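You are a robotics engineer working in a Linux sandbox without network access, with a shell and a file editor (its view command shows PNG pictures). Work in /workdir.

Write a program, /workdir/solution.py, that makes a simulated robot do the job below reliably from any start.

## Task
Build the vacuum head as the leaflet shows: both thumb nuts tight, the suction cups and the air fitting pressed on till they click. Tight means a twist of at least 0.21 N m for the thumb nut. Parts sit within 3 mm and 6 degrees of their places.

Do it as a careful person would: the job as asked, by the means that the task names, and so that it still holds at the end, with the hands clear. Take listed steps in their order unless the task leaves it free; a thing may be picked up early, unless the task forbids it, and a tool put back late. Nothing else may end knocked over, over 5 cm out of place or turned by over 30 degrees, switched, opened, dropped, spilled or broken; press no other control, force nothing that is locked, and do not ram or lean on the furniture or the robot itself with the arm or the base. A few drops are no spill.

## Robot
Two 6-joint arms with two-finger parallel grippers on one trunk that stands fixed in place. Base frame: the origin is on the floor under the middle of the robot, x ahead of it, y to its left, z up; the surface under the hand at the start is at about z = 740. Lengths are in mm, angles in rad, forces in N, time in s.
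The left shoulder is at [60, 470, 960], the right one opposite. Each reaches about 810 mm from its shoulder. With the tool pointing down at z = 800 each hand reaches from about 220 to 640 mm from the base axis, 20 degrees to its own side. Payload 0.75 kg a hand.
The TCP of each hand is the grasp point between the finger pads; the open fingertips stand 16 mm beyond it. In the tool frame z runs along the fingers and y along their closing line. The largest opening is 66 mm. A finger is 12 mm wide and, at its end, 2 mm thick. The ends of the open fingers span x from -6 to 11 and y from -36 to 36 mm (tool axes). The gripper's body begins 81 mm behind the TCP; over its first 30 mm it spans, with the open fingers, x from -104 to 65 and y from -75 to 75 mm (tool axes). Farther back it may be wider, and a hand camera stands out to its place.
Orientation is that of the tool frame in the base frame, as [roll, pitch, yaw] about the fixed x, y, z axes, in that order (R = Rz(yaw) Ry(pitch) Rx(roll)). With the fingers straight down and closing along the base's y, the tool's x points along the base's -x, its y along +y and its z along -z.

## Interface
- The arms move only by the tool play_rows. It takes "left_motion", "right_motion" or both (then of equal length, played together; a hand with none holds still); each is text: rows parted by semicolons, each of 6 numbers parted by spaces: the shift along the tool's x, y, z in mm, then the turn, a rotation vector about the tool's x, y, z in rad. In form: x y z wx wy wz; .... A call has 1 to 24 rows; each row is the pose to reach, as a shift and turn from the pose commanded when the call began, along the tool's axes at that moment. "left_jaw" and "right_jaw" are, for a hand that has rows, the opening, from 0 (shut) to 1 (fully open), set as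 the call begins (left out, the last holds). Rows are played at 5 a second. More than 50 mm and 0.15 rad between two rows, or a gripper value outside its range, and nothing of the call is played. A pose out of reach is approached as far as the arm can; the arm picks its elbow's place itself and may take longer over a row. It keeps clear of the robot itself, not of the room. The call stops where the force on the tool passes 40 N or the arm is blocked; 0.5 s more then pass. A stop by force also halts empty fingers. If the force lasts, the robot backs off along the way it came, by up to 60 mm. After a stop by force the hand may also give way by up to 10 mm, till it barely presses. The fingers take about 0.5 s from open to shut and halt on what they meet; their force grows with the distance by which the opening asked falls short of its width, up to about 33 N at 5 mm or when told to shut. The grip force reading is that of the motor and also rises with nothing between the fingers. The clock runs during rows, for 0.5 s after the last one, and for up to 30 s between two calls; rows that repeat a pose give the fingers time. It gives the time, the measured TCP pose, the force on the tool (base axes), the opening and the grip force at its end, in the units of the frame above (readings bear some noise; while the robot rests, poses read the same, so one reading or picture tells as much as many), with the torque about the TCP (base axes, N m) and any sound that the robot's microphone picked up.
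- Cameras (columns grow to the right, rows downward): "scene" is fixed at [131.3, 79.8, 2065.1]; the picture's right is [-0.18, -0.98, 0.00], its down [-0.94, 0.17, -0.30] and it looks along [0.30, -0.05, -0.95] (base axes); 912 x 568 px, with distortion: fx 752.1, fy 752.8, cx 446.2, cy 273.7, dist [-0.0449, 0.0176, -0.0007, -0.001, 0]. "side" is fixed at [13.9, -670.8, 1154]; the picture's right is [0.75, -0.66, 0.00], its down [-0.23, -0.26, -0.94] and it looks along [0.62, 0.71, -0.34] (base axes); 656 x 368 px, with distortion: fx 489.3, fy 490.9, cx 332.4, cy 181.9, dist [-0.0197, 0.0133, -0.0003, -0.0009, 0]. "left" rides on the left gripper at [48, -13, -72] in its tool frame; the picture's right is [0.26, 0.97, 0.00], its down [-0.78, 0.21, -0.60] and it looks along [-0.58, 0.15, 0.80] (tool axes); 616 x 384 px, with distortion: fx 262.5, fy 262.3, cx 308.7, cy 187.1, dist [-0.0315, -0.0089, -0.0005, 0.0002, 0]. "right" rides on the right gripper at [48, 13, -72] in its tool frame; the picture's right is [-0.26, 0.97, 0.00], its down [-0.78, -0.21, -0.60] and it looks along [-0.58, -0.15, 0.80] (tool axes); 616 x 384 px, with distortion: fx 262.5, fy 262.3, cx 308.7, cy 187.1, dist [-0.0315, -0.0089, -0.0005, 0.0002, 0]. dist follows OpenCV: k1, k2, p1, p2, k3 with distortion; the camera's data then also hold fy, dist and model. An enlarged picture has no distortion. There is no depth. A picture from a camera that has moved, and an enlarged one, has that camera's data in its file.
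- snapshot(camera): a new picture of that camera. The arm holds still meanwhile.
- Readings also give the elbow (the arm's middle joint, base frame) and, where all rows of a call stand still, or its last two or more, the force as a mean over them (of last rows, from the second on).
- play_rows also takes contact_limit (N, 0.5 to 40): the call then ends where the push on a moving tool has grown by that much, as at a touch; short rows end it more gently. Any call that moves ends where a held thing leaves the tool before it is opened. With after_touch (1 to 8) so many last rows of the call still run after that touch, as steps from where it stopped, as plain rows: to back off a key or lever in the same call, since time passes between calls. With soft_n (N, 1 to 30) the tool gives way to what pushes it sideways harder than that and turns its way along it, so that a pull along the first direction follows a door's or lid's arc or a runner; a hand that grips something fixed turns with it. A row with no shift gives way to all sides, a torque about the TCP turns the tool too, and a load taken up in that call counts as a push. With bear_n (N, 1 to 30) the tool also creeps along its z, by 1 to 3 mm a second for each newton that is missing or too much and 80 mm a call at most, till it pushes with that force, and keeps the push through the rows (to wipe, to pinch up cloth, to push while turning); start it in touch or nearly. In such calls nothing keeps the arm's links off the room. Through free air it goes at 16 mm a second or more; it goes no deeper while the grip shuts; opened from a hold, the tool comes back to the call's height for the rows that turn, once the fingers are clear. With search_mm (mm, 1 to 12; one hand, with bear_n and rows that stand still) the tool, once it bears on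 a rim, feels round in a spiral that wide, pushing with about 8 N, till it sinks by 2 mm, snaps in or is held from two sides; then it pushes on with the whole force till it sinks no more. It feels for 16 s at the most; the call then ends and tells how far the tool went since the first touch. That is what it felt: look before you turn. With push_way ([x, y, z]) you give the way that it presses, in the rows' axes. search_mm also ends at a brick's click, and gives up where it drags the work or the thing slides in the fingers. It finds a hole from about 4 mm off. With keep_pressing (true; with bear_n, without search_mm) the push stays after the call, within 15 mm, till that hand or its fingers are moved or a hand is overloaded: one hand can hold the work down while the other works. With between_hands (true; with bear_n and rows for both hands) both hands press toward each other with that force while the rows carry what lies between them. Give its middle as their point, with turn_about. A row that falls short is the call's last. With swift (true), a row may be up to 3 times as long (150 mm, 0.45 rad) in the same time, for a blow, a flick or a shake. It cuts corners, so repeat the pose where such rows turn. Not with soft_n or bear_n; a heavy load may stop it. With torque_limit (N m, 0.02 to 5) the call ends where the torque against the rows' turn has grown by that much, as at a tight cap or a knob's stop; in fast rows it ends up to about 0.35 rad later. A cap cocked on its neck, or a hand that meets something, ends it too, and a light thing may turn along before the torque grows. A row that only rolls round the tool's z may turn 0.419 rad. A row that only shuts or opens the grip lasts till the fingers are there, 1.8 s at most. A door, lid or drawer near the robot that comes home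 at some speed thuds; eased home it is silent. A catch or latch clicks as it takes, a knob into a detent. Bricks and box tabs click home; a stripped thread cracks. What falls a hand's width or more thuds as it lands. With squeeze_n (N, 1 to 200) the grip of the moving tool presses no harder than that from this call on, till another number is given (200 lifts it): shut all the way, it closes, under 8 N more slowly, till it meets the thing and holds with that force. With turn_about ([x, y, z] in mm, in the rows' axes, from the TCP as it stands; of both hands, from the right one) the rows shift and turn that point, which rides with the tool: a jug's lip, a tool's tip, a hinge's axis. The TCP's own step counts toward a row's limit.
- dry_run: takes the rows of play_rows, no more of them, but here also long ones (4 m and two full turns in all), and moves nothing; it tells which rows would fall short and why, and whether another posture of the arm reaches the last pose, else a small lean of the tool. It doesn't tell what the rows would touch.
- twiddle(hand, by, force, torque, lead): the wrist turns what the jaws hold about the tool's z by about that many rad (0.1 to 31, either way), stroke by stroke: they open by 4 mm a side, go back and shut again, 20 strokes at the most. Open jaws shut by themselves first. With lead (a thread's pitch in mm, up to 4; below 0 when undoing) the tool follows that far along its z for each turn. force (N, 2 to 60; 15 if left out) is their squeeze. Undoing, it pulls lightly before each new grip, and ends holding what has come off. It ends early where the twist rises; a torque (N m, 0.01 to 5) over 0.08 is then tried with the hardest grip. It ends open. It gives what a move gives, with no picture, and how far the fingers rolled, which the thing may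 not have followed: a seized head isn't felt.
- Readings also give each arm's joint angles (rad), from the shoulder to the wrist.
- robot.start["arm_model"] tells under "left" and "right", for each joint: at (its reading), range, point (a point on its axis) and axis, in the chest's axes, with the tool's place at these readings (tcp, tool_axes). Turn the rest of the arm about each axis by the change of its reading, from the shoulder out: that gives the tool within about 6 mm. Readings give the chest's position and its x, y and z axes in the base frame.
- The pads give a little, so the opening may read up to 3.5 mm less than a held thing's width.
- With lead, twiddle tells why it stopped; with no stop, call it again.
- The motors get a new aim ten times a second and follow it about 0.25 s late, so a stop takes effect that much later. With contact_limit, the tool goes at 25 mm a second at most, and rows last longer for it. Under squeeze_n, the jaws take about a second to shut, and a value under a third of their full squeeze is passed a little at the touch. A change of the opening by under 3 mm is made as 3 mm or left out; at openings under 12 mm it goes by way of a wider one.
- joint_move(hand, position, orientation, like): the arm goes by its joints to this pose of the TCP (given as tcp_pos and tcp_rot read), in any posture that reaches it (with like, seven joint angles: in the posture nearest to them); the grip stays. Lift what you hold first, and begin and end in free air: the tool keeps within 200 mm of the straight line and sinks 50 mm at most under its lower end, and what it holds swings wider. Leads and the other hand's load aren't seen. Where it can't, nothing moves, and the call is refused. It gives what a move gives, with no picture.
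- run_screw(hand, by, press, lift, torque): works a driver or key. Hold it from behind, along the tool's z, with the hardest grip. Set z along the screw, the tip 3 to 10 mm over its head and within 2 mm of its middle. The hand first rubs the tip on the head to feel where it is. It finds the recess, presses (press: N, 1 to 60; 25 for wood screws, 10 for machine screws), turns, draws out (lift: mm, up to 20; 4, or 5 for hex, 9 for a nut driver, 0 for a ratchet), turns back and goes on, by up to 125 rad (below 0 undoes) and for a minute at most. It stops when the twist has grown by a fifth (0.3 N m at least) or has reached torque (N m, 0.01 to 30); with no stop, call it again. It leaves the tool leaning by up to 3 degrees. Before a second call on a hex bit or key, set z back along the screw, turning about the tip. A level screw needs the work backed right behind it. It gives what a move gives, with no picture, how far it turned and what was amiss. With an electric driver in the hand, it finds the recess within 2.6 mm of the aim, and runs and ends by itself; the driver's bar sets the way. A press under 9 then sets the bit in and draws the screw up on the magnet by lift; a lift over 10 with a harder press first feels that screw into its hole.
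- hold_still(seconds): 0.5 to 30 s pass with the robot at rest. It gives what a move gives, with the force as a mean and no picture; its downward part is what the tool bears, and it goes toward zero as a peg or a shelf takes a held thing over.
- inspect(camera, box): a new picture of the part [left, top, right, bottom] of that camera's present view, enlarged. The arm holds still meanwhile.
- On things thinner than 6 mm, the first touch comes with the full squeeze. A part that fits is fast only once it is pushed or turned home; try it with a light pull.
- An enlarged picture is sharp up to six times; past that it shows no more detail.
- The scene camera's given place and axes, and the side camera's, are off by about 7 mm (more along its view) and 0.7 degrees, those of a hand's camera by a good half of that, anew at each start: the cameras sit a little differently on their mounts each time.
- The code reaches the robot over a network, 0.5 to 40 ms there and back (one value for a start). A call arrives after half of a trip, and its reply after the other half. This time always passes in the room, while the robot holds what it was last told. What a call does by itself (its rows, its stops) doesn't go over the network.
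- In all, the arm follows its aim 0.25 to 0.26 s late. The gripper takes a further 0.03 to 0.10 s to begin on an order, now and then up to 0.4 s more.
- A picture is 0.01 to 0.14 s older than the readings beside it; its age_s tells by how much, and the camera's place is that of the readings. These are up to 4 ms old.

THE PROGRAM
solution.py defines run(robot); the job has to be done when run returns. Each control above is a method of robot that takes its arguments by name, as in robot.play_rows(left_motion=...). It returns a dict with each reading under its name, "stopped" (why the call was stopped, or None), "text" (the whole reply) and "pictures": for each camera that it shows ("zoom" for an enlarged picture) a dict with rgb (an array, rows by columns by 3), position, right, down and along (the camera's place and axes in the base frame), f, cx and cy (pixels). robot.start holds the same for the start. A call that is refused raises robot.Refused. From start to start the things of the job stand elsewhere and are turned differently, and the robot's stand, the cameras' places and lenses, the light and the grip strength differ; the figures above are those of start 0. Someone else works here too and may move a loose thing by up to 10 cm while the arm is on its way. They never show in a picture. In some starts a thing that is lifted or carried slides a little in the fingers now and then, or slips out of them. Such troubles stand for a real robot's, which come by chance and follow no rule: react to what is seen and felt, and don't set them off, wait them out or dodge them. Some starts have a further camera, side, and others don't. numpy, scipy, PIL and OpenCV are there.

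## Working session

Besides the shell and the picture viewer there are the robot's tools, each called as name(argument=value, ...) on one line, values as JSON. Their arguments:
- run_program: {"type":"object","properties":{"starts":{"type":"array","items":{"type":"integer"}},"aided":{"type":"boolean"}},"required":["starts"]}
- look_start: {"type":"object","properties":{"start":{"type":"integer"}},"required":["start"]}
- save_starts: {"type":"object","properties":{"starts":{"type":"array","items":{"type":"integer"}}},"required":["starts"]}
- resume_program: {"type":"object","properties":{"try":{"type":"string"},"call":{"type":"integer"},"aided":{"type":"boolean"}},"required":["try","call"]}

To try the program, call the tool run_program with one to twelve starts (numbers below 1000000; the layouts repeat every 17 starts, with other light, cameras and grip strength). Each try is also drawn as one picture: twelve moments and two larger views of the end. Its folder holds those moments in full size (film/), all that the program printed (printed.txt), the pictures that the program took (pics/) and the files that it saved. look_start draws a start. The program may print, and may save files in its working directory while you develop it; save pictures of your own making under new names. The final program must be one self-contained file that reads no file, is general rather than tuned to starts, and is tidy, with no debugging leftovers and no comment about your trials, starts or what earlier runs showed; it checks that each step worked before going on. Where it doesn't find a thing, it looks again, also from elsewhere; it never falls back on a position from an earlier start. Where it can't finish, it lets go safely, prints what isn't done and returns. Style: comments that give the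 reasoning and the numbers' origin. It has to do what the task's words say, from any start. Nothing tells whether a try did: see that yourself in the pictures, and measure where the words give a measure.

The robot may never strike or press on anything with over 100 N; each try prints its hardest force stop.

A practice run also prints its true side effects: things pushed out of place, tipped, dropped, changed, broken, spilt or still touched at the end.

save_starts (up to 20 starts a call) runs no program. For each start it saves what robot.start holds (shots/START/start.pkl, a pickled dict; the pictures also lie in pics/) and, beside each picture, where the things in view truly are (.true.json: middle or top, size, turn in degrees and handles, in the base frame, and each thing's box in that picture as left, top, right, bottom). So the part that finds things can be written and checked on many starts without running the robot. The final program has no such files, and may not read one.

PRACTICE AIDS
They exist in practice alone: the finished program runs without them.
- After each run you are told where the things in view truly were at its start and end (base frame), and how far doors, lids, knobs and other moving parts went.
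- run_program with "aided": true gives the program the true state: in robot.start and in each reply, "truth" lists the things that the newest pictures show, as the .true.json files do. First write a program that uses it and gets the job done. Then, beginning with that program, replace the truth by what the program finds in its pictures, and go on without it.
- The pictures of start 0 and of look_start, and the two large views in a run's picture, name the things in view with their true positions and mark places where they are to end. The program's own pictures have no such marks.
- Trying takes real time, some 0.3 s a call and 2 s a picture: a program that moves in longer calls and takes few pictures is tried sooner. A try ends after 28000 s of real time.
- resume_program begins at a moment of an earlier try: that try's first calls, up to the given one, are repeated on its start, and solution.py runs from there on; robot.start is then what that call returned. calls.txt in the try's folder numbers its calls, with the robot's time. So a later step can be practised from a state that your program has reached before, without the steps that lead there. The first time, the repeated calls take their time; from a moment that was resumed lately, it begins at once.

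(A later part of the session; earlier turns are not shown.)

```bash
cd /workdir && cat dev/d_find.py dev/f_bench.py
```

```text
# ---------------------------------------------------------------- finding things by colour

def colour_maps(picture, camera_pose):
    """For each colour of the parts, a mask of the picture. Colours are taken against the bench's own,
    which cancels the light and the camera's cast; the limits lie midway between the parts' colours."""
    x, y = np.meshgrid(np.arange(250, 650, 8.0), np.arange(-450, 450, 8.0))
    seen = apply(inverse(camera_pose), np.c_[x.ravel(), y.ravel(), np.full(x.size, TABLE_Z)])
    pixels = picture.project(seen)
    pixels = pixels[picture.inside(pixels) & (seen[:, 2] > 20)].astype(int)
    smooth = cv2.GaussianBlur(np.clip(picture.rgb, 0, 255), (0, 0), 0.8) + 10
    samples = smooth[pixels[:, 1], pixels[:, 0]] if len(pixels) > 50 else smooth[::8, ::8].reshape(-1, 3)
    samples = samples[samples.mean(1) > 0.6 * np.percentile(samples.mean(1), 75)]  # not the black fingers
    warmth = samples[:, 0] / samples[:, 2]
    bench = np.median(samples[warmth >= np.percentile(warmth, 30)], 0)  # nor the white and grey parts
    level = np.log(smooth / bench)
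    r, b, v = level[..., 0] - level[..., 1], level[..., 2] - level[..., 1], level[..., 1]
    neutral = (b - r > 0.13) & (b - r < 0.7) & (b > 0.03)
    return {"bench": (np.abs(r) < 0.1) & (np.abs(b - r) <= 0.13) & (v > -1.0),
            "green": (r < -0.1) & (b < -0.15),
            "blue": b - r >= 0.7,
            "red": (r > 0.22) & (b > -0.15),
            "brass": (r > 0.03) & (b < -0.2),
            "orange": (r > 0.2) & (b < -0.15) & (b > -2.2 * r),
            "pale": neutral & (v > -0.75),
            "grey": neutral & (v > -1.1) & (v < 0.25),
            "dark": (v < -0.3) & (b - r > 0.03) & (b - r < 0.7)}


def draw(image, picture, to_camera, shape, value, origin=(0, 0)):
    """Fill the shape's silhouette."""
    for corners, _ in shape.solids:
        seen = apply(to_camera, corners)
        if seen[:, 2].min() > 5:
            pixels = np.clip(picture.project(seen) - origin, -2e4, 2e4)
            cv2.fillConvexPoly(image, cv2.convexHull(np.round(pixels * 16).astype(np.int32)), value, cv2.LINE_8, 4)


def silhouettes(picture, camera_pose, things):
    """For each pixel, the number (from 1) of the thing that it shows. Of two, the higher one is in front."""
    labels = np.zeros((picture.height, picture.width), np.uint8)
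    for i in np.argsort([apply(t.pose, t.shape.middle)[2] for t in things]):
        draw(labels, picture, inverse(camera_pose) @ things[i].pose, things[i].shape, int(i) + 1)
    return labels


def shift_scores(labels, number, colour, blind, reach):
    """How well one silhouette, shifted by up to `reach` px, is filled with its colour and rimmed by
    another: 1 at best. Returns the scores and the silhouette's middle, or None if too little shows."""
    inner = (labels == number) & ~blind
    rim = (cv2.dilate(inner.astype(np.uint8), np.ones((9, 9), np.uint8)) > 0) & (labels == 0) & ~blind
    if inner.sum() < 25 or rim.sum() < 25:
        return None
    x, y, w, h = cv2.boundingRect((inner | rim).astype(np.uint8))
    template = (inner / inner.sum() - rim / rim.sum())[y:y + h, x:x + w].astype(np.float32)
    evidence = np.pad(np.where(blind, 0.5, colour).astype(np.float32), reach, constant_values=0.5)
    scores = cv2.matchTemplate(evidence[y:y + h + 2 * reach, x:x + w + 2 * reach], template, cv2.TM_CCORR)
    return scores, np.argwhere(inner).mean(0)[::-1]


def align_roughly(picture, camera, things, screens, ties, turn_degrees):
    """Turn the camera, by up to so many degrees, till the silhouettes meet their colours, then fit all
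    tied poses to where each is found. Returns each thing's score; those out of view have none."""
    colours = colour_maps(picture, camera.pose)
    labels = silhouettes(picture, camera.pose, things)
    blind = silhouettes(picture, camera.pose, screens) > 0 if screens else np.zeros(labels.shape, bool)
    reach = int(1.8 * picture.f * turn_degrees * DEG) + 14
    steps = np.arange(-turn_degrees, turn_degrees + 0.01, 0.75) * DEG
    turns = np.stack(np.meshgrid(steps, steps, steps), -1).reshape(-1, 3)
    total, views = -0.3 * np.linalg.norm(turns, axis=1) / DEG / max(turn_degrees, 3), {}
    for number, thing in enumerate(things, 1):
        found = thing.shape.colour and shift_scores(labels, number, colours[thing.shape.colour], blind, reach)
        if found:
            scores, middle = found
            ray = picture.rays(middle)
            depth = max(40, apply(inverse(camera.pose) @ thing.pose, thing.shape.middle)[2])
            slack = int(min(14, 3 + 7 * picture.f / depth))  # the camera's place is off by some 7 mm as well
            shifts = np.clip(np.round(picture.project((ray + np.cross(turns, ray)) * 100) - middle), -reach, reach).astype(int) + reach
            eased = 0.7 * cv2.dilate(scores, np.ones((2 * slack + 1,) * 2)) + 0.3 * cv2.dilate(scores, np.ones((5, 5)))
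            total = total + np.maximum(eased[shifts[:, 1], shifts[:, 0]], 0.2)
            views[thing] = scores, middle, depth, slack, shifts
    result, sightings = {}, []
    for thing, (scores, middle, depth, slack, shifts) in views.items():
        low = np.maximum(shifts[total.argmax()] - slack, 0)
        _, result[thing], _, peak = cv2.minMaxLoc(scores[low[1]:low[1] + 2 * slack + 1, low[0]:low[0] + 2 * slack + 1])
        if result[thing] > 0.35:
            point = apply(inverse(thing.pose) @ camera.pose, picture.rays(middle) * depth)
            sightings.append((thing, point, middle + low + peak - reach, 1.5 + 0.02 * thing.shape.radius * picture.f / depth))
    for _ in range(4 if sightings else 0):
        world = np.repeat([apply(thing.pose, point) for thing, point, _, _ in sightings], 2, 0)
        misses = (np.array([s[2] for s in sightings]) - picture.project(apply(inverse(camera.pose), world[::2]))).ravel()
        owners = [(s[0], np.arange(len(world)) // 2 == i) for i, s in enumerate(sightings)]
        adjust(picture, camera, ties, owners, world, np.tile(np.eye(2), (len(sightings), 1)), misses,
               np.repeat([s[3] ** -2.0 for s in sightings], 2))
    return result


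# The part of the bench where things are looked for: all that the arms reach, and 10 cm more.
SEARCH_X, SEARCH_Y, CELL = (200, 790), (-560, 560), 2.0
TOPS = {"flange": FLANGE_TOP, "block": BLOCK_HEIGHT, "keeper": KEEPER_HEIGHT, "holder": 20.0, "nut": 12.0, "cup": 16.0}


def from_above(picture, camera_pose, mask, z, unseen=0.0):
    """A mask of the picture laid out on the level plane at height z; rows run along y, columns along x."""
    x, y = np.meshgrid(np.arange(*SEARCH_X, CELL), np.arange(*SEARCH_Y, CELL))
    seen = apply(inverse(camera_pose), np.stack([x, y, np.full(x.shape, z)], -1))
    pixels = np.where(seen[..., 2:] > 20, picture.project(seen), -9).astype(np.float32)
    return cv2.remap(mask.astype(np.float32), pixels, None, cv2.INTER_LINEAR, borderValue=unseen)


def footprint(shape, yaw, half, grow=0):
    """The shape seen from straight above, in cells, grown by so many of them."""
    image = np.zeros((2 * half + 1,) * 2, np.uint8)
    for corners, _ in shape.solids:
        cells = (corners @ rot((0, 0, yaw)).T)[:, :2] / CELL + half
        cv2.fillConvexPoly(image, cv2.convexHull(np.round(cells * 16).astype(np.int32)), 1, cv2.LINE_8, 4)
    return cv2.dilate(image, cv2.getStructuringElement(cv2.MORPH_ELLIPSE, (2 * grow + 1,) * 2)).astype(np.float32)


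def find_on_bench(picture, camera_pose, colours, kind, count):
    """The likeliest places of a kind of part, as (score, pose): its outline filled with its colour, with
    bench all round it. The leaflet's drawings have paper round them and so don't count."""
    shape = SHAPES[kind]
    own = from_above(picture, camera_pose, colours[shape.colour], TABLE_Z + TOPS[kind], 0.3)
    bench = from_above(picture, camera_pose, colours["bench"], TABLE_Z + TOPS[kind], 0.5)
    half = int(shape.radius / CELL) + 9
    best, best_yaw = np.full(own.shape, -9, np.float32), np.zeros(own.shape)
    for yaw in np.arange(-math.pi, 0, 3 * DEG) if shape.radius > 20 else [0.0]:
        inner, near, far = (footprint(shape, yaw, half, grow) for grow in (0, 2, 7))
        ring = (far - near) / (far - near).sum()
        score = cv2.filter2D(own, -1, inner / inner.sum() - ring) * cv2.filter2D(bench, -1, ring)
        best_yaw[score > best] = yaw
        best = np.maximum(best, score)
    found = []
    for _ in range(count):
        _, score, _, (column, row) = cv2.minMaxLoc(best)
        found.append((score, flat_pose(SEARCH_X[0] + column * CELL, SEARCH_Y[0] + row * CELL, TABLE_Z, best_yaw[row, column])))
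        cv2.circle(best, (column, row), int(min(1.6 * shape.radius, 90) / CELL), -9, -1)
    return found


# ---------------------------------------------------------------- what is where

RIGID = spread(0.01, 0.001)
SEATED = spread((0.3, 0.3, 0.2), (0.4, 0.4, 0.3))  # a part in its socket or place: the fits have 0.3 mm of play
TIP = np.array([4.0, 0.0, 15.8])                   # the middle of the fingertips, in the tool frame
FINGER_BOX = [170, 70, 450, 244]                   # of a hand's picture: where the fingertips show
CLOSE_BOX = [148, 16, 468, 216]                    # and what lies just beyond them
LAYOUT = pose((450, 0, TABLE_Z))                   # the middle of the parts


class Part(Thing):
    """A part lies on the bench (base None) or at `offset` from its base: another part or a hand."""

    def __init__(self, kind, T, base=None):
        super().__init__(kind, T)
        self.lay(5.0) if base is None else self.fix(base, SEATED)

    def lay(self, doubt):
        """On the bench, within `doubt` mm of where it is believed."""
        self.base, self.offset = None, flat_pose(*self.place[:2], TABLE_Z, yaw_of(self.pose))
        self.sigma = spread((doubt, doubt, 0.02), (0.01, 0.01, 8 if self.kind == "nut" else 0.6 * doubt))
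        self.pose = self.offset

    def fix(self, base, sigma, offset=None):
        self.base, self.sigma = base, sigma
        self.offset = inverse(base.pose) @ self.pose if offset is None else offset
        self.pose = base.pose @ self.offset

    def seen(self):
        return self.support > 0.55 and self.matched > 15

    def missed(self):
        return self.support <= 0.55 and self.expected > 25


class Bench:
    """The parts, kept up to date by the pictures."""

    def __init__(self, robot, arms):
        self.robot, self.arms, self.parts = robot, arms, []
        self.hands = {arm: Thing("hand", arm.tool) for arm in arms}
        self.overhead = None
        self.anchored = False

    def all(self, kind):
        return [part for part in self.parts if part.kind == kind]

    def one(self, kind):
        return self.all(kind)[0]

    def update(self):
        """Let each part follow what it rests on or is held by."""
        for arm, hand in self.hands.items():
            hand.pose = arm.tool
        for _ in range(2):
            for part in self.parts:
                part.pose = part.base.pose @ part.offset if part.base else part.offset

    def survey(self):
        """Find all parts in the overhead picture. Returns the kinds of which some are missing."""
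        picture = Picture(self.robot.snapshot(camera="scene")["pictures"]["scene"])
        colours = colour_maps(picture, picture.pose)
        self.parts, self.overhead, missing = [], Thing("camera", picture.pose), []
        for kind, count in (("flange", 1), ("block", 1), ("keeper", 1), ("holder", 1), ("nut", 2), ("cup", 3)):
            found = [T for score, T in find_on_bench(picture, picture.pose, colours, kind, count) if score > 0.62]
            self.parts += [Part(kind, T) for T in found]
            missing += [kind] * (len(found) < count)
        if missing:
            return missing
        # The holder has its brass at one end and the fitting at the other.
        holder = self.one("holder")
        ends = [picture.project(apply(inverse(picture.pose) @ holder.pose, [(x, 0, z) for z in range(24, 54, 3)])) for x in (-63, 63)]
        brass = [sum(colours["brass"][int(v), int(u)] and not colours["orange"][int(v), int(u)] for u, v in end) for end in ends]
        if brass[1] > brass[0] + 3:
            holder.pose = holder.offset = holder.pose @ flat_pose(0, 0, 0, math.pi)
        for x, kind, z in zip(SOCKETS, ["plunger"] * 3 + ["fitting"], (4, 4, 4, 8)):
            self.parts.append(Part(kind, holder.pose @ flat_pose(x, 0, z), holder))
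        fit_edges(picture, self.overhead, self.parts, [Tie(part, part.base, part.sigma) for part in self.parts], reaches=(4, 2.5, 2))
        for part in self.parts:
            if part.base is None:
                part.lay(4.0)  # this camera's scale is off by up to 2 %
        self.update()
        return []

    def find_again(self, lost):
        """Look for these parts from overhead, with the arms out of the way. Returns those that aren't found."""
        picture = Picture(self.robot.snapshot(camera="scene")["pictures"]["scene"])
        colours, missing = colour_maps(picture, self.overhead.pose), []
        for part in lost:
            known = [p for p in self.all(part.kind) if p not in lost and p.base is None]
            found = [T for score, T in find_on_bench(picture, self.overhead.pose, colours, part.kind, len(self.all(part.kind)))
                     if score > 0.62 and all(norm(T[:2, 3] - p.place[:2]) > 15 for p in known)]
            if found:
                T = min(found, key=lambda T: norm(T[:3, 3] - part.place))
                part.pose = flat_pose(*T[:3, 3], yaw_of(part.pose) + wrap(yaw_of(T) - yaw_of(part.pose), math.pi))
                part.lay(5.0)
            else:
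                missing.append(part)
        self.update()
        return missing

    def fingers(self, arm, hand):
        # Pressed pads read narrower than what they hold, so a finger may lie a little farther out.
        return [Thing("finger", hand.pose @ pose((0, side * arm.width / 2, 0)), FINGERS[side]) for side in (-1, 1)]

    def calibrate(self, arm):
        """Find where the camera sits on the hand from the fingers' edges, at three openings over the bench."""
        given, found = arm.mount, []
        for opening in (40, 20, FULL_OPENING):
            arm.jaws(opening)
            picture = Picture(self.robot.inspect(camera=arm.side, box=FINGER_BOX)["pictures"]["zoom"])
            camera, fingers = Thing("camera", found[-1] if found else given), self.fingers(arm, Thing("hand", np.eye(4)))
            fit_edges(picture, camera, fingers, [Tie(camera, None, spread(4, 0.4), given)], reaches=(50, 40, 30, 20, 12, 8, 6, 4, 3))
            if min(finger.support for finger in fingers) > 0.6:
                found.append(camera.pose)
        if found:
            arm.mount = nudged(given, np.median([difference(T, given) for T in found], 0))
        return bool(found)

    def look(self, arm, close=False):
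        """Take a picture with the hand's camera, and fit the hand and the parts to it. Parts that fit badly are
        hunted for near by, and left out if that doesn't help. Returns whether the hand's pose was found."""
        if close:
            picture = Picture(self.robot.inspect(camera=arm.side, box=CLOSE_BOX)["pictures"]["zoom"])
        else:
            picture = Picture(self.robot.snapshot(camera=arm.side)["pictures"][arm.side])
        self.update()
        hand = self.hands[arm]
        if arm.held:
            self.find_in_hand(picture, arm)
        parts = [part for part in self.parts if part.base is hand or part.base not in self.hands.values()]
        moves = {}
        self.fit_view(picture, arm, parts, [], moves)
        weak = {part: part.support for part in parts if part.base is None and part.expected > 25 and part.support < 0.72}
        if weak and self.anchored and arm.seen_at is not None:
            self.update()
            moves = {part: self.hunt_on_bench(picture, arm, part) for part in weak}
            self.fit_view(picture, arm, parts, [], moves)
            if any(part.support < support - 0.05 for part, support in weak.items()):
                moves = {part: move for part, move in moves.items() if part.support >= weak[part] - 0.05}
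                self.fit_view(picture, arm, parts, [], moves)
        missed = [part for part in parts if part.missed() or part.base in parts and part.base.missed()]
        if missed and len(missed) < len(parts):
            self.fit_view(picture, arm, [part for part in parts if part not in missed], missed, moves)
        found = any(part.seen() and part.base is not hand for part in parts)
        self.fitted = {part: part.pose for part in parts}
        if found:
            arm.correct(hand.pose)
            for part in parts:
                if part.base is None and part.seen():
                    part.lay(max(0.7, min(part.sigma[0], 2 * part.doubt[:2].max())))  # at least 0.7, as things get nudged
                elif part.base is None and not self.anchored:
                    part.pose = self.layout.pose @ inverse(LAYOUT) @ part.offset
                    part.lay(part.sigma[0])
                elif part.base is hand and part.seen():
                    part.offset = inverse(hand.pose) @ part.pose
            if not self.anchored:
                self.overhead.pose, self.anchored = self.layout.pose @ inverse(LAYOUT) @ self.overhead.pose, True
        self.update()
        return found

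    def fit_view(self, picture, arm, parts, screens, moves):
        """One joint fit of the hand and these parts, some of which set out from a displaced pose."""
        self.update()
        hand = self.hands[arm]
        camera, fingers = Thing("camera", hand.pose @ arm.mount), self.fingers(arm, hand)
        ties = [Tie(hand, None, arm.doubt())] + [Tie(thing, hand, RIGID) for thing in [camera] + fingers]
        # Until a hand has seen it, the whole layout may be off by 35 mm, as the overhead camera's aim is.
        self.layout = None if self.anchored else Thing("layout", LAYOUT)
        if self.layout:
            ties.append(Tie(self.layout, None, spread((20, 20, 0.01), (0.01, 0.01, 0.8))))
        ties += [Tie(part, part.base or self.layout, part.sigma) for part in parts if part.base not in parts]
        stiff, loose = ([Tie(part, part.base, RIGID if rigid else part.sigma) for part in parts if part.base in parts] for rigid in (1, 0))
        for part in parts:
            part.pose = moves.get(part.base or part, np.eye(4)) @ part.pose
        for tie in ties:
            if tie.thing in moves:
                tie.sigma = np.maximum(tie.sigma, np.abs(difference(tie.thing.pose, tie.offset)) * (1, 1, 0, 0, 0, 1))
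        if arm.seen_at is None:
            align_roughly(picture, camera, parts, fingers + screens, ties + stiff, 12)
        close = picture.f > 400
        fit_edges(picture, camera, parts, ties + stiff, fingers + screens, (6, 4) if moves else (14, 9, 6) if close else (8, 6, 4))
        self.picture = picture
        self.edges = fit_edges(picture, camera, parts, ties + loose, fingers + screens, (4, 3) if close else (2.5, 2))
        for part in parts:  # what rests on a part bears that part out as well
            if part.base in parts and not part.missed():
                part.base.expected += part.expected
                part.base.matched += part.matched

    def hunt_on_bench(self, picture, arm, part):
        hand = self.hands[arm]
        screens = self.fingers(arm, hand) + [arm.held] * bool(arm.held)
        steps = np.arange(-12, 12.1, 1.5)
        turns = grid([0], [0], np.arange(-10, 10.1, 1.25) * DEG if part.shape.radius > 20 else [0])
        return hunt(picture, Thing("camera", hand.pose @ arm.mount), [p for p in self.parts if part in (p, p.base)],
                    screens, part.place, turns, grid(steps, steps, (-2.5, 0, 2.5)))

    def find_in_hand(self, picture, arm):
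        """Fit the held part alone. If that goes badly, it may have slid or swivelled between the pads."""
        hand, part = self.hands[arm], arm.held
        camera, before, fits = Thing("camera", hand.pose @ arm.mount), part.pose, []
        screens = self.fingers(arm, hand) + [p for p in self.parts if p is not part and norm(p.place - part.place) < 110]
        for again in (False, True):
            part.pose = before
            if again:
                turns, shifts = grid([0], np.arange(-15, 15.1, 1.5) * DEG, [0]), grid(range(-6, 7), [0], range(-6, 13))
                part.pose = hunt(picture, camera, [part], screens, apply(hand.pose, TIP), *(
                    steps @ hand.pose[:3, :3].T for steps in (turns, shifts))) @ before
            fit_edges(picture, camera, [part], [Tie(part, hand, part.sigma)], screens, np.array([5, 3, 2]) * picture.f / 260)
            if part.seen():
                fits.append((part.support - 0.1 * again, again, part.pose))
                if part.support > 0.8:
                    break
        part.pose = max(fits)[2] if fits else before
        part.fix(hand, part.sigma)
```

```bash
cd /workdir && cat dev/g_hand.py dev/h_site.py dev/i_fit.py
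```

```text
# ---------------------------------------------------------------- taking and putting down

# Where the fingertips go on each kind of part (its own frame), and how wide it is there.
GRIPS = {"flange": ((0, BOSS_Y, FLANGE_TOP + 2.5), 22), "block": ((0, 0, 10), 44), "keeper": ((0, 0, 2), 30),
         "plunger": ((0, 0, 31), 12), "nut": ((0, 0, 3.5), 28), "cup": ((0, 0, 6), 22), "fitting": ((0, 0, 17), 16)}
PLATES = ("block", "keeper")
CLEAR_Z = TABLE_Z + 100  # above the finished head, which is 83 mm tall


def skin(corners, count=7):
    """Points on the lines between all corners of a convex solid."""
    a, b = np.triu_indices(len(corners), 1)
    return np.vstack([corners[a] + (corners[b] - corners[a]) * share for share in np.linspace(0, 1, count)])


FINGER_SKIN = {side: np.vstack([skin(FINGERS[side].solids[0][0], 9), FINGERS[side].solids[1][0]]) for side in (-1, 1)}
BODY_SKIN = np.vstack([grid(range(-104, 66, 13), range(-75, 76, 15), [-81]), grid([45, 57, 69], range(-36, 37, 12), [-58])])


def clearance(tool, opening, parts, above=TABLE_Z):
    """The least gap between the hand and these parts, counting their solids that reach `above` a height."""
    points = apply(tool, np.vstack([BODY_SKIN] + [FINGER_SKIN[side] + (0, side * opening / 2, 0) for side in (-1, 1)]))
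    gap = 30.0
    for part in parts:
        local = apply(inverse(part.pose), points)
        local = local[((local > part.shape.low - gap) & (local < part.shape.high + gap)).all(1)]
        for corners, planes in part.shape.solids if len(local) else ():
            if apply(part.pose, corners)[:, 2].max() > above + 1:
                gap = min(gap, (local @ planes[:, :3].T + planes[:, 3]).max(1).min())
    return gap


def bearing(arm, place):
    return math.atan2(place[1] - arm.shoulder[1], place[0] - arm.shoulder[0])


def span(arm, place):
    return norm(place[:2] - arm.shoulder[:2])


def backed(tool, distance):
    return tool @ pose((0, 0, -distance))


def grip_pose(part, heading, lean):
    """The tool's pose on a part. A leaning fingertip has one corner lower, so it is raised by as much.
    A nut is taken on the tool's axis, about which it will be turned."""
    if part.kind in PLATES:
        heading += wrap(yaw_of(part.pose) - heading, math.pi)
    turn, tip = downward(heading, lean), TIP * (part.kind != "nut", 1, 1)
    return pose(apply(part.pose, GRIPS[part.kind][0]) + UP * 6 * math.sin(abs(lean)) - turn @ tip, turn)


class Hand:
    """What one arm does with the parts."""

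    def __init__(self, arm, bench):
        self.arm, self.bench = arm, bench

    def look(self, close=False):
        return self.bench.look(self.arm, close)

    def lowest(self):
        """The height of the fingertips or of what hangs from them."""
        self.bench.update()
        return min([apply(self.arm.tool, TIP)[2]] + ([self.arm.held.place[2]] if self.arm.held else []))

    def travel(self, goal, opening=None):
        """Up, across above everything, and down."""
        arm = self.arm
        hanging = arm.tool[2, 3] - self.lowest()
        if norm(goal[:2, 3] - arm.tool[:2, 3]) > 25 or norm(difference(goal, arm.tool)[3:]) > 0.3:
            if self.lowest() < CLEAR_Z - 5:
                arm.move(self.within_reach(shifted(arm.tool, z=CLEAR_Z - self.lowest())))
            arm.swing(self.within_reach(shifted(goal, z=max(0, CLEAR_Z + hanging - goal[2, 3]))), opening)
        arm.move(goal, opening=opening)

    def within_reach(self, tool):
        """The pose, drawn toward the shoulder if need be."""
        inward = -rot((0, 0, bearing(self.arm, tool[:3, 3])))[:, 0]
        for distance in range(0, 61, 5):
            if self.arm.joints_for(shifted(tool, *distance * inward)) is not None:
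                return shifted(tool, *distance * inward)
        return tool

    def park(self):
        """Beside the bench, out of the overhead camera's way and the other arm's."""
        self.travel(pose((300, math.copysign(620, self.arm.shoulder[1]), 980), downward(0)))

    def reaches(self, tool):
        return all(self.arm.joints_for(T, bend=0.5) is not None for T in (tool, backed(tool, 50)))

    def choose_grip(self, part, leans=range(0, 41, 4)):
        """(heading, lean) of the most upright grip that is in reach and clear of the other parts."""
        radial, opening = bearing(self.arm, part.place), min(FULL_OPENING, GRIPS[part.kind][1] + 14)
        others = [p for p in self.bench.parts if p is not part and p is not part.base]
        headings = [yaw_of(part.pose), yaw_of(part.pose) + math.pi] if part.kind in PLATES else radial + np.arange(-120, 121, 15) * DEG
        choices = []
        for heading in headings:
            for lean in leans:
                tool = grip_pose(part, heading, lean * DEG)
                if self.reaches(tool):
                    gap = clearance(tool, opening, others)
                    choices.append((lean + 0.1 * abs(wrap(heading - radial)) / DEG + 6 * max(0, 8 - gap), heading, lean * DEG))
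                    break
        return min(choices)[1:] if choices else None

    def grips(self, part):
        """The pads give by up to 3.5 mm, and a cup squashes to half its width."""
        width = GRIPS[part.kind][1]
        return (7 if part.kind == "cup" else width - 5) < self.arm.width < width + 2

    def close_on(self, part, grip):
        """Go down round a part and shut the fingers on it."""
        arm, width = self.arm, GRIPS[part.kind][1]
        self.travel(backed(grip_pose(part, *grip), 70), min(FULL_OPENING, width + 16))
        if not (self.look() and part.seen()):
            raise Trouble("the %s is not where it was" % part.kind)
        above = part.shape.high[2] - GRIPS[part.kind][0][2] if part.kind != "flange" else 10
        arm.move(backed(grip_pose(part, *grip), above + 6))
        if not (self.look() and part.seen()):
            raise Trouble("the %s is not where it was" % part.kind)
        goal = grip_pose(part, *grip)
        arm.move(backed(goal, 3), step=8)
        arm.settle(goal, TIP, across=1.3, height=1.3, turn=DEG)
        arm.jaws(0)
        if not self.grips(part):
            raise Trouble("the fingers missed the %s (%.1f mm open)" % (part.kind, arm.width))

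    def pick(self, part, grip):
        arm = self.arm
        self.close_on(part, grip)
        # While the part still stands, its height is known, so the picture tells exactly where it is in the hand.
        part.sigma = np.maximum(part.sigma, spread((2, 2, 0.2), (0.7, 0.7, 1.5 if part.kind in PLATES else 0.1)))
        self.look()
        self.hold(part)
        arm.move(self.within_reach(shifted(arm.tool, z=30)), step=6, free=False)
        if not self.grips(part):
            raise Trouble("the %s slipped out of the fingers" % part.kind)

    def hold(self, part):
        part.fix(self.bench.hands[self.arm], spread((0.7, 0.5, 0.4), (1, 1, 1 if part.kind in PLATES else 0.1)))
        self.arm.held = part

    def let_go(self, width, rise=45):
        arm = self.arm
        arm.relax()
        arm.jaws(min(FULL_OPENING, width + 7))
        arm.held = None
        arm.move(self.within_reach(backed(arm.tool, rise)), step=8)


# ---------------------------------------------------------------- the work site

BENCH_EDGE = 240.0  # x of the bench's near edge, with 1 cm to spare
UPRIGHT_REACH = 560.0  # from a shoulder: 606 mm of links, less what a wrist that reads 5 degrees off may need, and a bend


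def outline(part):
    """Points round a part, seen from above."""
    if part.shape.radius < 20:
        return part.place[:2] + polygon(part.shape.radius, 12)
    return apply(part.pose, skin(part.shape.solids[0][0][::2], 12))[:, :2]


def flange_gap(site, points):
    """How far points lie from the flange's bar and disc, were it at `site`."""
    local = np.abs((points - site[:2, 3]) @ site[:2, :2])
    return np.minimum(np.linalg.norm(np.maximum(local - (96, 25), 0), axis=1), np.linalg.norm(local, axis=1) - 56)


def good_site(site, left, right, margin=0.0):
    """The right hand must stand upright over both studs to turn the nuts, the left one reach the middle."""
    return (max(span(right, stud) for stud in apply(site, [(x, 0, 0) for x in STUDS])) < UPRIGHT_REACH + margin
            and span(left, site[:3, 3]) < UPRIGHT_REACH + 15 + margin
            and apply(site, SHAPES["flange"].solids[0][0])[:, 0].min() > BENCH_EDGE - margin / 2)


def choose_site(bench, left, right, turn_cost):
    """The nearest good site for the flange with room round it and on the way, and the parts that are in the way."""
    flange = bench.one("flange")
    loose = [part for part in bench.parts if part.base is None and part is not flange]
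    points = np.vstack([outline(part) for part in loose])
    owner = np.concatenate([[i] * len(outline(part)) for i, part in enumerate(loose)])
    small = np.array([part.shape.radius < 20 for part in loose])
    choices = []
    for x, y, degrees in grid(range(290, 421, 10), range(-80, 81, 10), range(-110, 1, 5)):
        site = flat_pose(x, y, TABLE_Z, degrees * DEG)
        if good_site(site, left, right):
            way = np.min([flange_gap(between(flange.pose, site, share), points) for share in np.linspace(0.15, 1, 8)], 0)
            gaps = np.full(len(loose), 99.0)
            np.minimum.at(gaps, owner, way)
            blocking = gaps < 14
            cost = (norm(site[:2, 3] - flange.place[:2]) + abs(degrees + 45)
                    + turn_cost * abs(wrap(degrees * DEG - yaw_of(flange.pose))) / DEG + 4 * np.maximum(0, 35 - gaps[~blocking]).sum()
                    + np.where(small, 250, 2000)[blocking].sum())
            choices.append((cost, len(choices), site, [part for part, hit in zip(loose, blocking) if hit]))
    return min(choices)[2:]


# ---------------------------------------------------------------- fitting a part to the head

def offer(part, seat, heading, lift):
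    """The tool's pose at which the held part stands upright `lift` above `seat` (base frame)."""
    if part.kind in PLATES:
        turn = rot((0, 0, heading + wrap(yaw_of(seat) - heading, math.pi)))
        ends = np.sign(part.offset[0, 0])  # the tool's x points against its heading
        return pose(seat[:3, 3] + UP * lift, turn @ np.diag([-ends, -ends, 1])) @ inverse(part.offset)
    axis = part.offset[:3, 2]
    turn = downward(heading, math.atan2(-axis[0], -axis[2]))
    turn = rot(np.cross(turn @ axis, UP)) @ turn
    return pose(seat[:3, 3] + UP * lift - turn @ part.offset[:3, 3], turn)


class Mating:
    """Brings the held part onto its seat on the flange. It first meets its mate `rim` above the seat."""

    def __init__(self, hand, seat, rim):
        self.hand, self.arm, self.bench, self.part = hand, hand.arm, hand.bench, hand.arm.held
        self.flange, self.seat, self.rim = hand.bench.one("flange"), seat, rim
        self.heading = self.choose_heading()

    def choose_heading(self):
        """As near to straight out from the shoulder as leaves the opened fingers room among the other parts."""
        radial = bearing(self.arm, self.flange.place)
        if self.part.kind in PLATES:
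            return radial
        others, choices = [part for part in self.bench.parts if part is not self.part], []
        for degrees in range(-120, 121, 15):
            tools = [offer(self.part, self.flange.pose @ self.seat, radial + degrees * DEG, lift) for lift in (0, self.rim + 30)]
            if all(self.arm.joints_for(tool, bend=0.3) is not None for tool in tools):
                gap = clearance(tools[0], GRIPS[self.part.kind][1] + 8, others, above=apply(self.flange.pose, self.seat[:3, 3])[2] + 26 * (self.part.kind == "plunger"))
                choices.append((0.1 * abs(degrees) + 4 * max(0, 8 - gap), radial + degrees * DEG))
        if not choices:
            raise Trouble("the %s arm doesn't reach the %s's place" % (self.arm.side, self.part.kind))
        print('   heading', (min(choices)[1] - radial) / DEG, min(choices)[0])
        return min(choices)[1]

    def goal(self, lift):
        return offer(self.part, self.flange.pose @ self.seat, self.heading, lift)

    def foot(self):
        return apply(self.arm.tool, self.part.offset[:3, 3])

    def lift(self):
        return self.foot()[2] - apply(self.flange.pose, self.seat[:3, 3])[2]

    def error(self):
        """What the foot lacks in x and y, and the part in its turn about the upright."""
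        turn = difference(self.goal(0), self.arm.tool)[5] if self.part.kind in PLATES else 0.0
        return np.r_[(apply(self.flange.pose, self.seat[:3, 3]) - self.foot())[:2], turn]

    def say(self, what):
        print('   %s: t %.0f lift %.1f (rim %.0f) err' % (what, self.arm.reply['clock'], self.lift(), self.rim), self.error() * (1, 1, 1 / DEG), 'tilt %.1f' % (tilt_of(self.arm.tool @ self.part.offset) / DEG), self.arm.force, self.arm.width)

    def line_up(self):
        self.hand.travel(self.goal(self.rim + 30))
        self.hand.look()
        self.arm.move(self.goal(self.rim + 10), step=8)
        self.hand.look(close=True)

    def engage(self, depth=3.0):
        arm = self.arm
        for attempt in range(5):
            arm.move(self.goal(self.rim + 5), step=8)
            arm.settle(self.goal(self.rim + 4), self.part.offset[:3, 3], across=0.8, turn=0.4 * DEG)
            self.say('before search')
            arm.steer(5, bear_n=6, search_mm=4, push_way=list(arm.tool[:3, :3].T @ -UP))
            self.say('after search')
            arm.lose_aim()
            self.flange.lay(3.0)  # it slides easily
            self.hand.look(close=True)
            self.say('seen')
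            if self.lift() < self.rim - depth and norm(self.error()[:2]) < 3:
                return True
            arm.move(self.goal(self.rim + 15), step=8, free=False)
            self.hand.look(close=True)
        return False

    def tilt(self):
        return tilt_of(self.arm.tool @ self.part.offset)

    def peck(self):
        arm, foot = self.arm, self.part.offset[:3, 3]
        for attempt in range(6):
            arm.move(self.goal(self.rim + 6), step=5)
            arm.settle(self.goal(self.rim + 3), foot, across=0.5, height=1.5, turn=0.25 * DEG)
            self.hand.look(close=True)
            arm.settle(self.goal(self.rim + 3), foot, across=0.5, height=2.0, turn=0.25 * DEG, tries=4)
            self.say('before peck')
            arm.inch(np.r_[0, 0, self.rim - 5.5 - self.lift(), 0], self.foot(), free=False)
            self.say('pecked')
            self.hand.look(close=True)
            self.say('seen')
            if self.lift() < self.rim - 2.7 and self.tilt() < 1.5 * DEG:
                return True
            arm.move(self.goal(self.rim + 12), step=5, free=False)
            self.hand.look(close=True)
        return False

    def lower(self):
        deeper = 1.5
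        for attempt in range(6):
            if self.lift() < 1.8 or attempt>2 and self.lift()<9:
                return True
            target = max(-deeper, self.lift() - 22)
            deeper += 1.5 * (target < 0)
            self.arm.move(self.goal(target), step=3, free=False)
            self.say('lowered')
            self.flange.lay(2.0)
            self.hand.look(close=True)
            self.say('seen')
        return False
```

```bash
cd /workdir && cat dev/x1.py dev/dbg.py dev/show.py dev/replay.py
```

```text
def run(robot):
    left,right=Arm(robot,'left'),Arm(robot,'right'); B=Bench(robot,[left,right]); L,R=Hand(left,B),Hand(right,B)
    L.park(); R.park(); print(B.survey()); F=B.one('flange')
    for H,s in((L,1),(R,-1)):
        H.arm.swing(pose((350,s*380,900),downward(0))); print(B.calibrate(H.arm))
        c=F.place[:2]+[-90,s*120]; H.arm.swing(pose((*c,920),downward(bearing(H.arm,c)))); H.look(); H.park()
    P=B.all('plunger')[1]; h=yaw_of(B.one('holder').pose)+math.pi/2; A=right
    for x in (36,4,-28):
        g=lambda z: pose(P.place+UP*z,downward(h,.07))@pose((-x,0,-15.8))
        R.travel(g(80),29); R.look(); A.move(g(60)); R.look(); A.move(g(48),step=5); A.move(g(22),step=2,free=False); R.look()
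        print('probe',x,apply(inverse(A.tool)@P.pose,(0,0,58)),A.force); A.move(g(80),step=5)
    R.park()
    for k in range(3):
        site,bl=choose_site(B,left,right,[.3,8,8][k])
        grips=[(H.choose_grip(F)[::-1],i) for i,H in enumerate((L,R))]; g,i=min(grips); H=(L,R)[i]; A=H.arm
        H.close_on(F,g[::-1]); H.look(); rel=inverse(F.pose)@A.tool; start=F.pose
        end=site@rel; end=nudged(end,np.r_[0,0,0,0,0,.4*difference(end,A.tool)[5]]); A.haul(shifted(end,z=1))
        F.pose=site; print('dragged',F.place,yaw_of(F.pose)/DEG,site[:3,3],A.force,A.width); F.lay(5)
        H.let_go(22); H.park(); print(B.find_again([F]),F.place,yaw_of(F.pose)/DEG)
        if good_site(F.pose,left,right,15): break
    def view(H):
        h=bearing(H.arm,F.place); H.travel(backed(pose(F.place+UP*40,downward(h,.2)),80),66); H.look()
    def mate(H,p,seat,rim,leans):
        g=H.choose_grip(p,leans); print('==',p.kind,'grip',np.array(g)/DEG); H.pick(p,g); print('width',H.arm.width)
        f=Mating(H,seat,rim); f.line_up(); return f
    def done(H,p,seat):
        H.let_go(GRIPS[p.kind][1]); p.fix(F,SEATED,seat); H.look(); print('== seated',p.kind,p.seen())
    view(L); b=B.one('block'); seat=flat_pose(0,0,FLANGE_TOP); f=mate(L,b,seat,46,range(8,30,4))
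    if not f.peck(): return
    f.lower(); done(L,b,seat); L.park()
    for p,x in zip(B.all('plunger'),GUIDES[::-1]):
        seat=flat_pose(x,0,FLANGE_TOP); f=mate(R,p,seat,24,range(12,41,4))
        if not f.engage(): return
        f.lower(); done(R,p,seat)
    R.park()
    view(L); b=B.one('keeper'); seat=flat_pose(0,0,36); f=mate(L,b,seat,25,range(4,30,4))
    if not f.peck(): return
    f.lower(); done(L,b,seat); L.park()
    for p,x in zip(B.all('nut'),STUDS):
        seat=flat_pose(x,0,46); f=mate(R,p,seat,12,[0]); A=right
        A.move(f.goal(17),step=8); A.settle(f.goal(16),p.offset[:3,3],across=.7); f.say('before')
        A.steer(5,bear_n=4,search_mm=3,push_way=list(A.tool[:3,:3].T@-UP)); A.lose_aim(); f.say('after'); R.look(True); f.say('seen')
        A.press(f.goal(f.lift()),p.offset[:3,3],3); f.say('pressed')
        sense=np.sign(A.axes[5]@A.home_pose[:3,2]); print('sense',sense,A.q)
        A.roll(2.4-A.q[5]*sense,torque_limit=.15); f.say('rolled'); print(A.twist())
        A.relax(); A.jaws(38); A.held=None; p.fix(F,spread((.3,.3,2),(.5,.5,15)),flat_pose(x,0,52))
        for k in range(9):
            A.roll(-2.4-A.q[5]*sense); F.lay(2); R.look(True); p.offset=inverse(F.pose)@B.fitted[p] if p.seen() else p.offset
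            goal=pose(apply(F.pose,(x,0,46+3.5+15.8)),downward(yaw_of(A.tool)+math.pi))
            print('stroke',k,'nut',p.offset[:3,3],p.support,'err',difference(goal,A.tool)*[1,1,1,57,57,57],'F',F.place[:2],yaw_of(F.pose)/DEG)
            if norm(difference(goal,A.tool)[3:])>.02: A.move(goal,step=3)
            A.settle(goal,np.array([0,0,8.]),across=1,height=1.5,turn=1,tries=3)
            A.jaws(0); w=A.width
            ok=A.roll(2.4-A.q[5]*sense,torque_limit=.15); print('  w',w,A.width,'q6',A.q[5],'twist %.2f'%A.twist(),A.force,difference(goal,A.tool)[:3])
            if not ok:
                for i in range(12):
                    A.roll(.03,.015); print('   tighten q6 %.3f lag %.3f twist %.2f'%(A.q[5],A.aim[5]-A.q[5],A.twist()))
                    if A.twist()>.4: break
            A.relax(); A.jaws(38)
            if not ok: break
        R.look(True); print('nut',(inverse(F.pose)@B.fitted[p])[:3,3]); done(R,p,seat)
    for p,x in zip(B.all('cup'),GUIDES):
        seat=flat_pose(x,0,62); f=mate(R,p,seat,8,range(8,41,4)); A=right
        f.engage(1.5)
        for n in (5,12,20,28):
            A.press(f.goal(0),p.offset[:3,3],n); f.say('pressed %d'%n)
        R.look(True); f.say('seen'); done(R,p,seat)
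    p=B.one('fitting'); seat=flat_pose(0,BOSS_Y,14); f=mate(R,p,seat,12,range(8,41,4)); A=right
    f.engage(1.5)
    for n in (5,12,20,28):
        A.press(f.goal(0),p.offset[:3,3],n); f.say('pressed %d'%n)
    R.look(True); f.say('seen'); done(R,p,seat); R.park()


# ---- debugging (not part of the final file)
import pickle as _pk, time as _tm
np.set_printoptions(precision=2, suppress=True, linewidth=220)
_N = [0]
def _overlay(pic, edges):
    im = np.clip(pic.rgb, 0, 255).astype(np.uint8).copy()
    if edges is not None:
        for p, t, e in zip(edges.pixels, edges.trust, edges.misses()):
            c = (255, 0, 255) if t == 0 else (0, 255, 0) if abs(e) < 1.5 else (255, 255, 0)
            cv2.circle(im, tuple(int(v) for v in np.round(p * 16)), 9, c, -1, cv2.LINE_AA, 4)
    return im
_look = Bench.look
def look(self, arm, *a, **k):
    before = arm.tool.copy(); t0 = _tm.process_time()
    idx = lambda b: None if b is None else self.parts.index(b) if b in self.parts else 'hand' if b is self.hands[arm] else 'other'
    pre = dict(parts=[(p.kind, p.offset.copy(), p.sigma.copy(), idx(p.base)) for p in self.parts], anchored=self.anchored, close=bool(a and a[0] or k.get('close')),
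               tool=arm.tool.copy(), doubt=arm.doubt(), seen_at=arm.seen_at)
    r = _look(self, arm, *a, **k); _N[0] += 1
    d = difference(arm.tool, before)
    cv2.imwrite('L%03d.jpg' % _N[0], _overlay(self.picture, self.edges)[..., ::-1], [1, 92])
    _pk.dump(dict(pre=pre, rgb=np.clip(self.picture.rgb, 0, 255).astype(np.uint8), K=self.picture.K, side=arm.side, tool=arm.tool, mount=arm.mount, width=arm.width,
                  parts=[(p.kind, p.pose, p.support, p.matched, p.base.kind if p.base else None) for p in self.parts]), open('L%03d.pkl' % _N[0], 'wb'))
    print('  L%d %s t=%.0f %.1fs %s corr' % (_N[0], arm.side[0], arm.reply['clock'], _tm.process_time()-t0, '' if r else 'FAIL'), d[:3].round(1), (d[3:] / DEG).round(1),
          ' '.join('%s%.1f/%d' % (p.kind[:2], p.support, p.matched) for p in self.parts if p.matched>10 or p.missed()),
          ('held %s %s' % (arm.held.offset[:3, 3], arm.held.offset[:2, 2] / DEG)) if arm.held else '')
    return r
Bench.look = look
_read = Arm.read
def read(self, reply):
    _read(self, reply)
    if reply.get('stopped'): print('  STOP', reply['stopped'][:150])
    for l in reply.get('text','').split('\n'):
        if l and ': [' not in l and not l.startswith(('clock','left_','right_','chest','stopped in')): print('  TEXT', l[:400])
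Arm.read = read
_LOG = []
_play, _lose = Arm.play, Arm.lose_aim
def _rec(self, what):
    J = self.forward(self.q)[1]; w = np.r_[self.reply[self.side + '_force'], np.array(self.reply[self.side + '_ft_torque']) * 1000]
    _LOG.append(dict(what=what, side=self.side, t=self.reply['clock'], aim=self.aim.copy(), q=self.q.copy(), way=self.way.copy(), slack=self.slack.copy(), tau=J.T @ w / 1000, w=w, held=self.held and self.held.kind))
    _pk.dump(_LOG, open('log.pkl', 'wb'))
def play(self, aims, opening=None, free=True, **o):
    r = _play(self, aims, opening, free, **o); _rec(self, 'free' if free else 'touch'); return r
def lose(self):
    _rec(self, 'lost ' + str(self.reply['stopped'])[:12]); _lose(self)
Arm.play, Arm.lose_aim = play, lose
import sys,glob; sys.path.insert(0,'/workdir/dev')
from vu import *
# show.py RUN n1 n2 ... : overlays of looks (n) or raw pictures (rN)
run=sys.argv[1]; d=sorted(glob.glob('/workdir/runs/*'))[-1] if run=='-' else glob.glob('/workdir/runs/'+run+'*')[0]
ims=[pickle.load(open(f'{d}/L{int(n[1:]):03d}.pkl','rb'))['rgb'] if n[0]=='r' else cv2.imread(f'{d}/L{int(n):03d}.jpg')[...,::-1] for n in sys.argv[2:]]
mont(ims,2 if len(ims)<5 else 3)
# replay.py RUN n... : rerun saved looks with the present code
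import sys,glob,time,types; sys.path.insert(0,'/workdir/dev')
from vu import *; G=lib('a_geom','b_shapes','c_fit','d_find','e_arm','f_bench'); globals().update(G)
np.set_printoptions(precision=2,suppress=True,linewidth=200)
class FA:
    def doubt(s): return s._d
    def correct(s,T): s.tool=T
def setup(fn):
    d=pickle.load(open(fn,'rb')); K=d['K']; pre=d['pre']
    data=dict(rgb=d['rgb'],f=K[0,0],fy=K[1,1],cx=K[0,2],cy=K[1,2],right=[1,0,0],down=[0,1,0],along=[0,0,1],position=[0,0,0])
    rob=types.SimpleNamespace(snapshot=lambda camera:{'pictures':{camera:data}},inspect=lambda **k:{'pictures':{'zoom':data}})
    A,O=FA(),FA(); A.side=d['side']; A.tool=O.tool=pre['tool']; O.tool=pose((0,0,2000)); A._d=pre['doubt']; A.seen_at=pre['seen_at']; A.mount=d['mount']; A.width=d['width']; A.held=None
    B=Bench(rob,[A,O]); B.anchored=pre['anchored']; B.overhead=Thing('c',np.eye(4)); B.parts=[Part(k,np.eye(4)) for k,*_ in pre['parts']]
    for p,(k,off,sig,b) in zip(B.parts,pre['parts']):
        p.offset,p.sigma=off,sig; p.base=None if b is None else B.hands[A] if b=='hand' else B.hands[O] if b=='other' else B.parts[b]
        if b=='hand': A.held=p
    B.update(); return B,A,pre
def rundir(run): return sorted(glob.glob('/workdir/runs/*'))[-1] if run=='-' else glob.glob('/workdir/runs/'+run+'*')[0]
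if __name__=='__main__':
    ims=[]
    for n in sys.argv[2:]:
        run,n=n.split(':') if ':' in n else (sys.argv[1],n)
        B,A,pre=setup(f'{rundir(run)}/L{int(n):03d}.pkl'); t=time.time(); r=B.look(A,pre['close']); d=difference(A.tool,pre['tool'])
        print(n,r,'%.1fs'%(time.time()-t),d[:3],d[3:]/DEG,' '.join('%s%.2f/%d'%(p.kind[:2],p.support,p.matched) for p in B.parts if p.expected>10),A.held and (A.held.offset[:3,3],A.held.offset[:2,2]/DEG))
        ims.append(overlay(B.picture,B.edges,1))
    mont(ims,2 if len(ims)<5 else 3)
```

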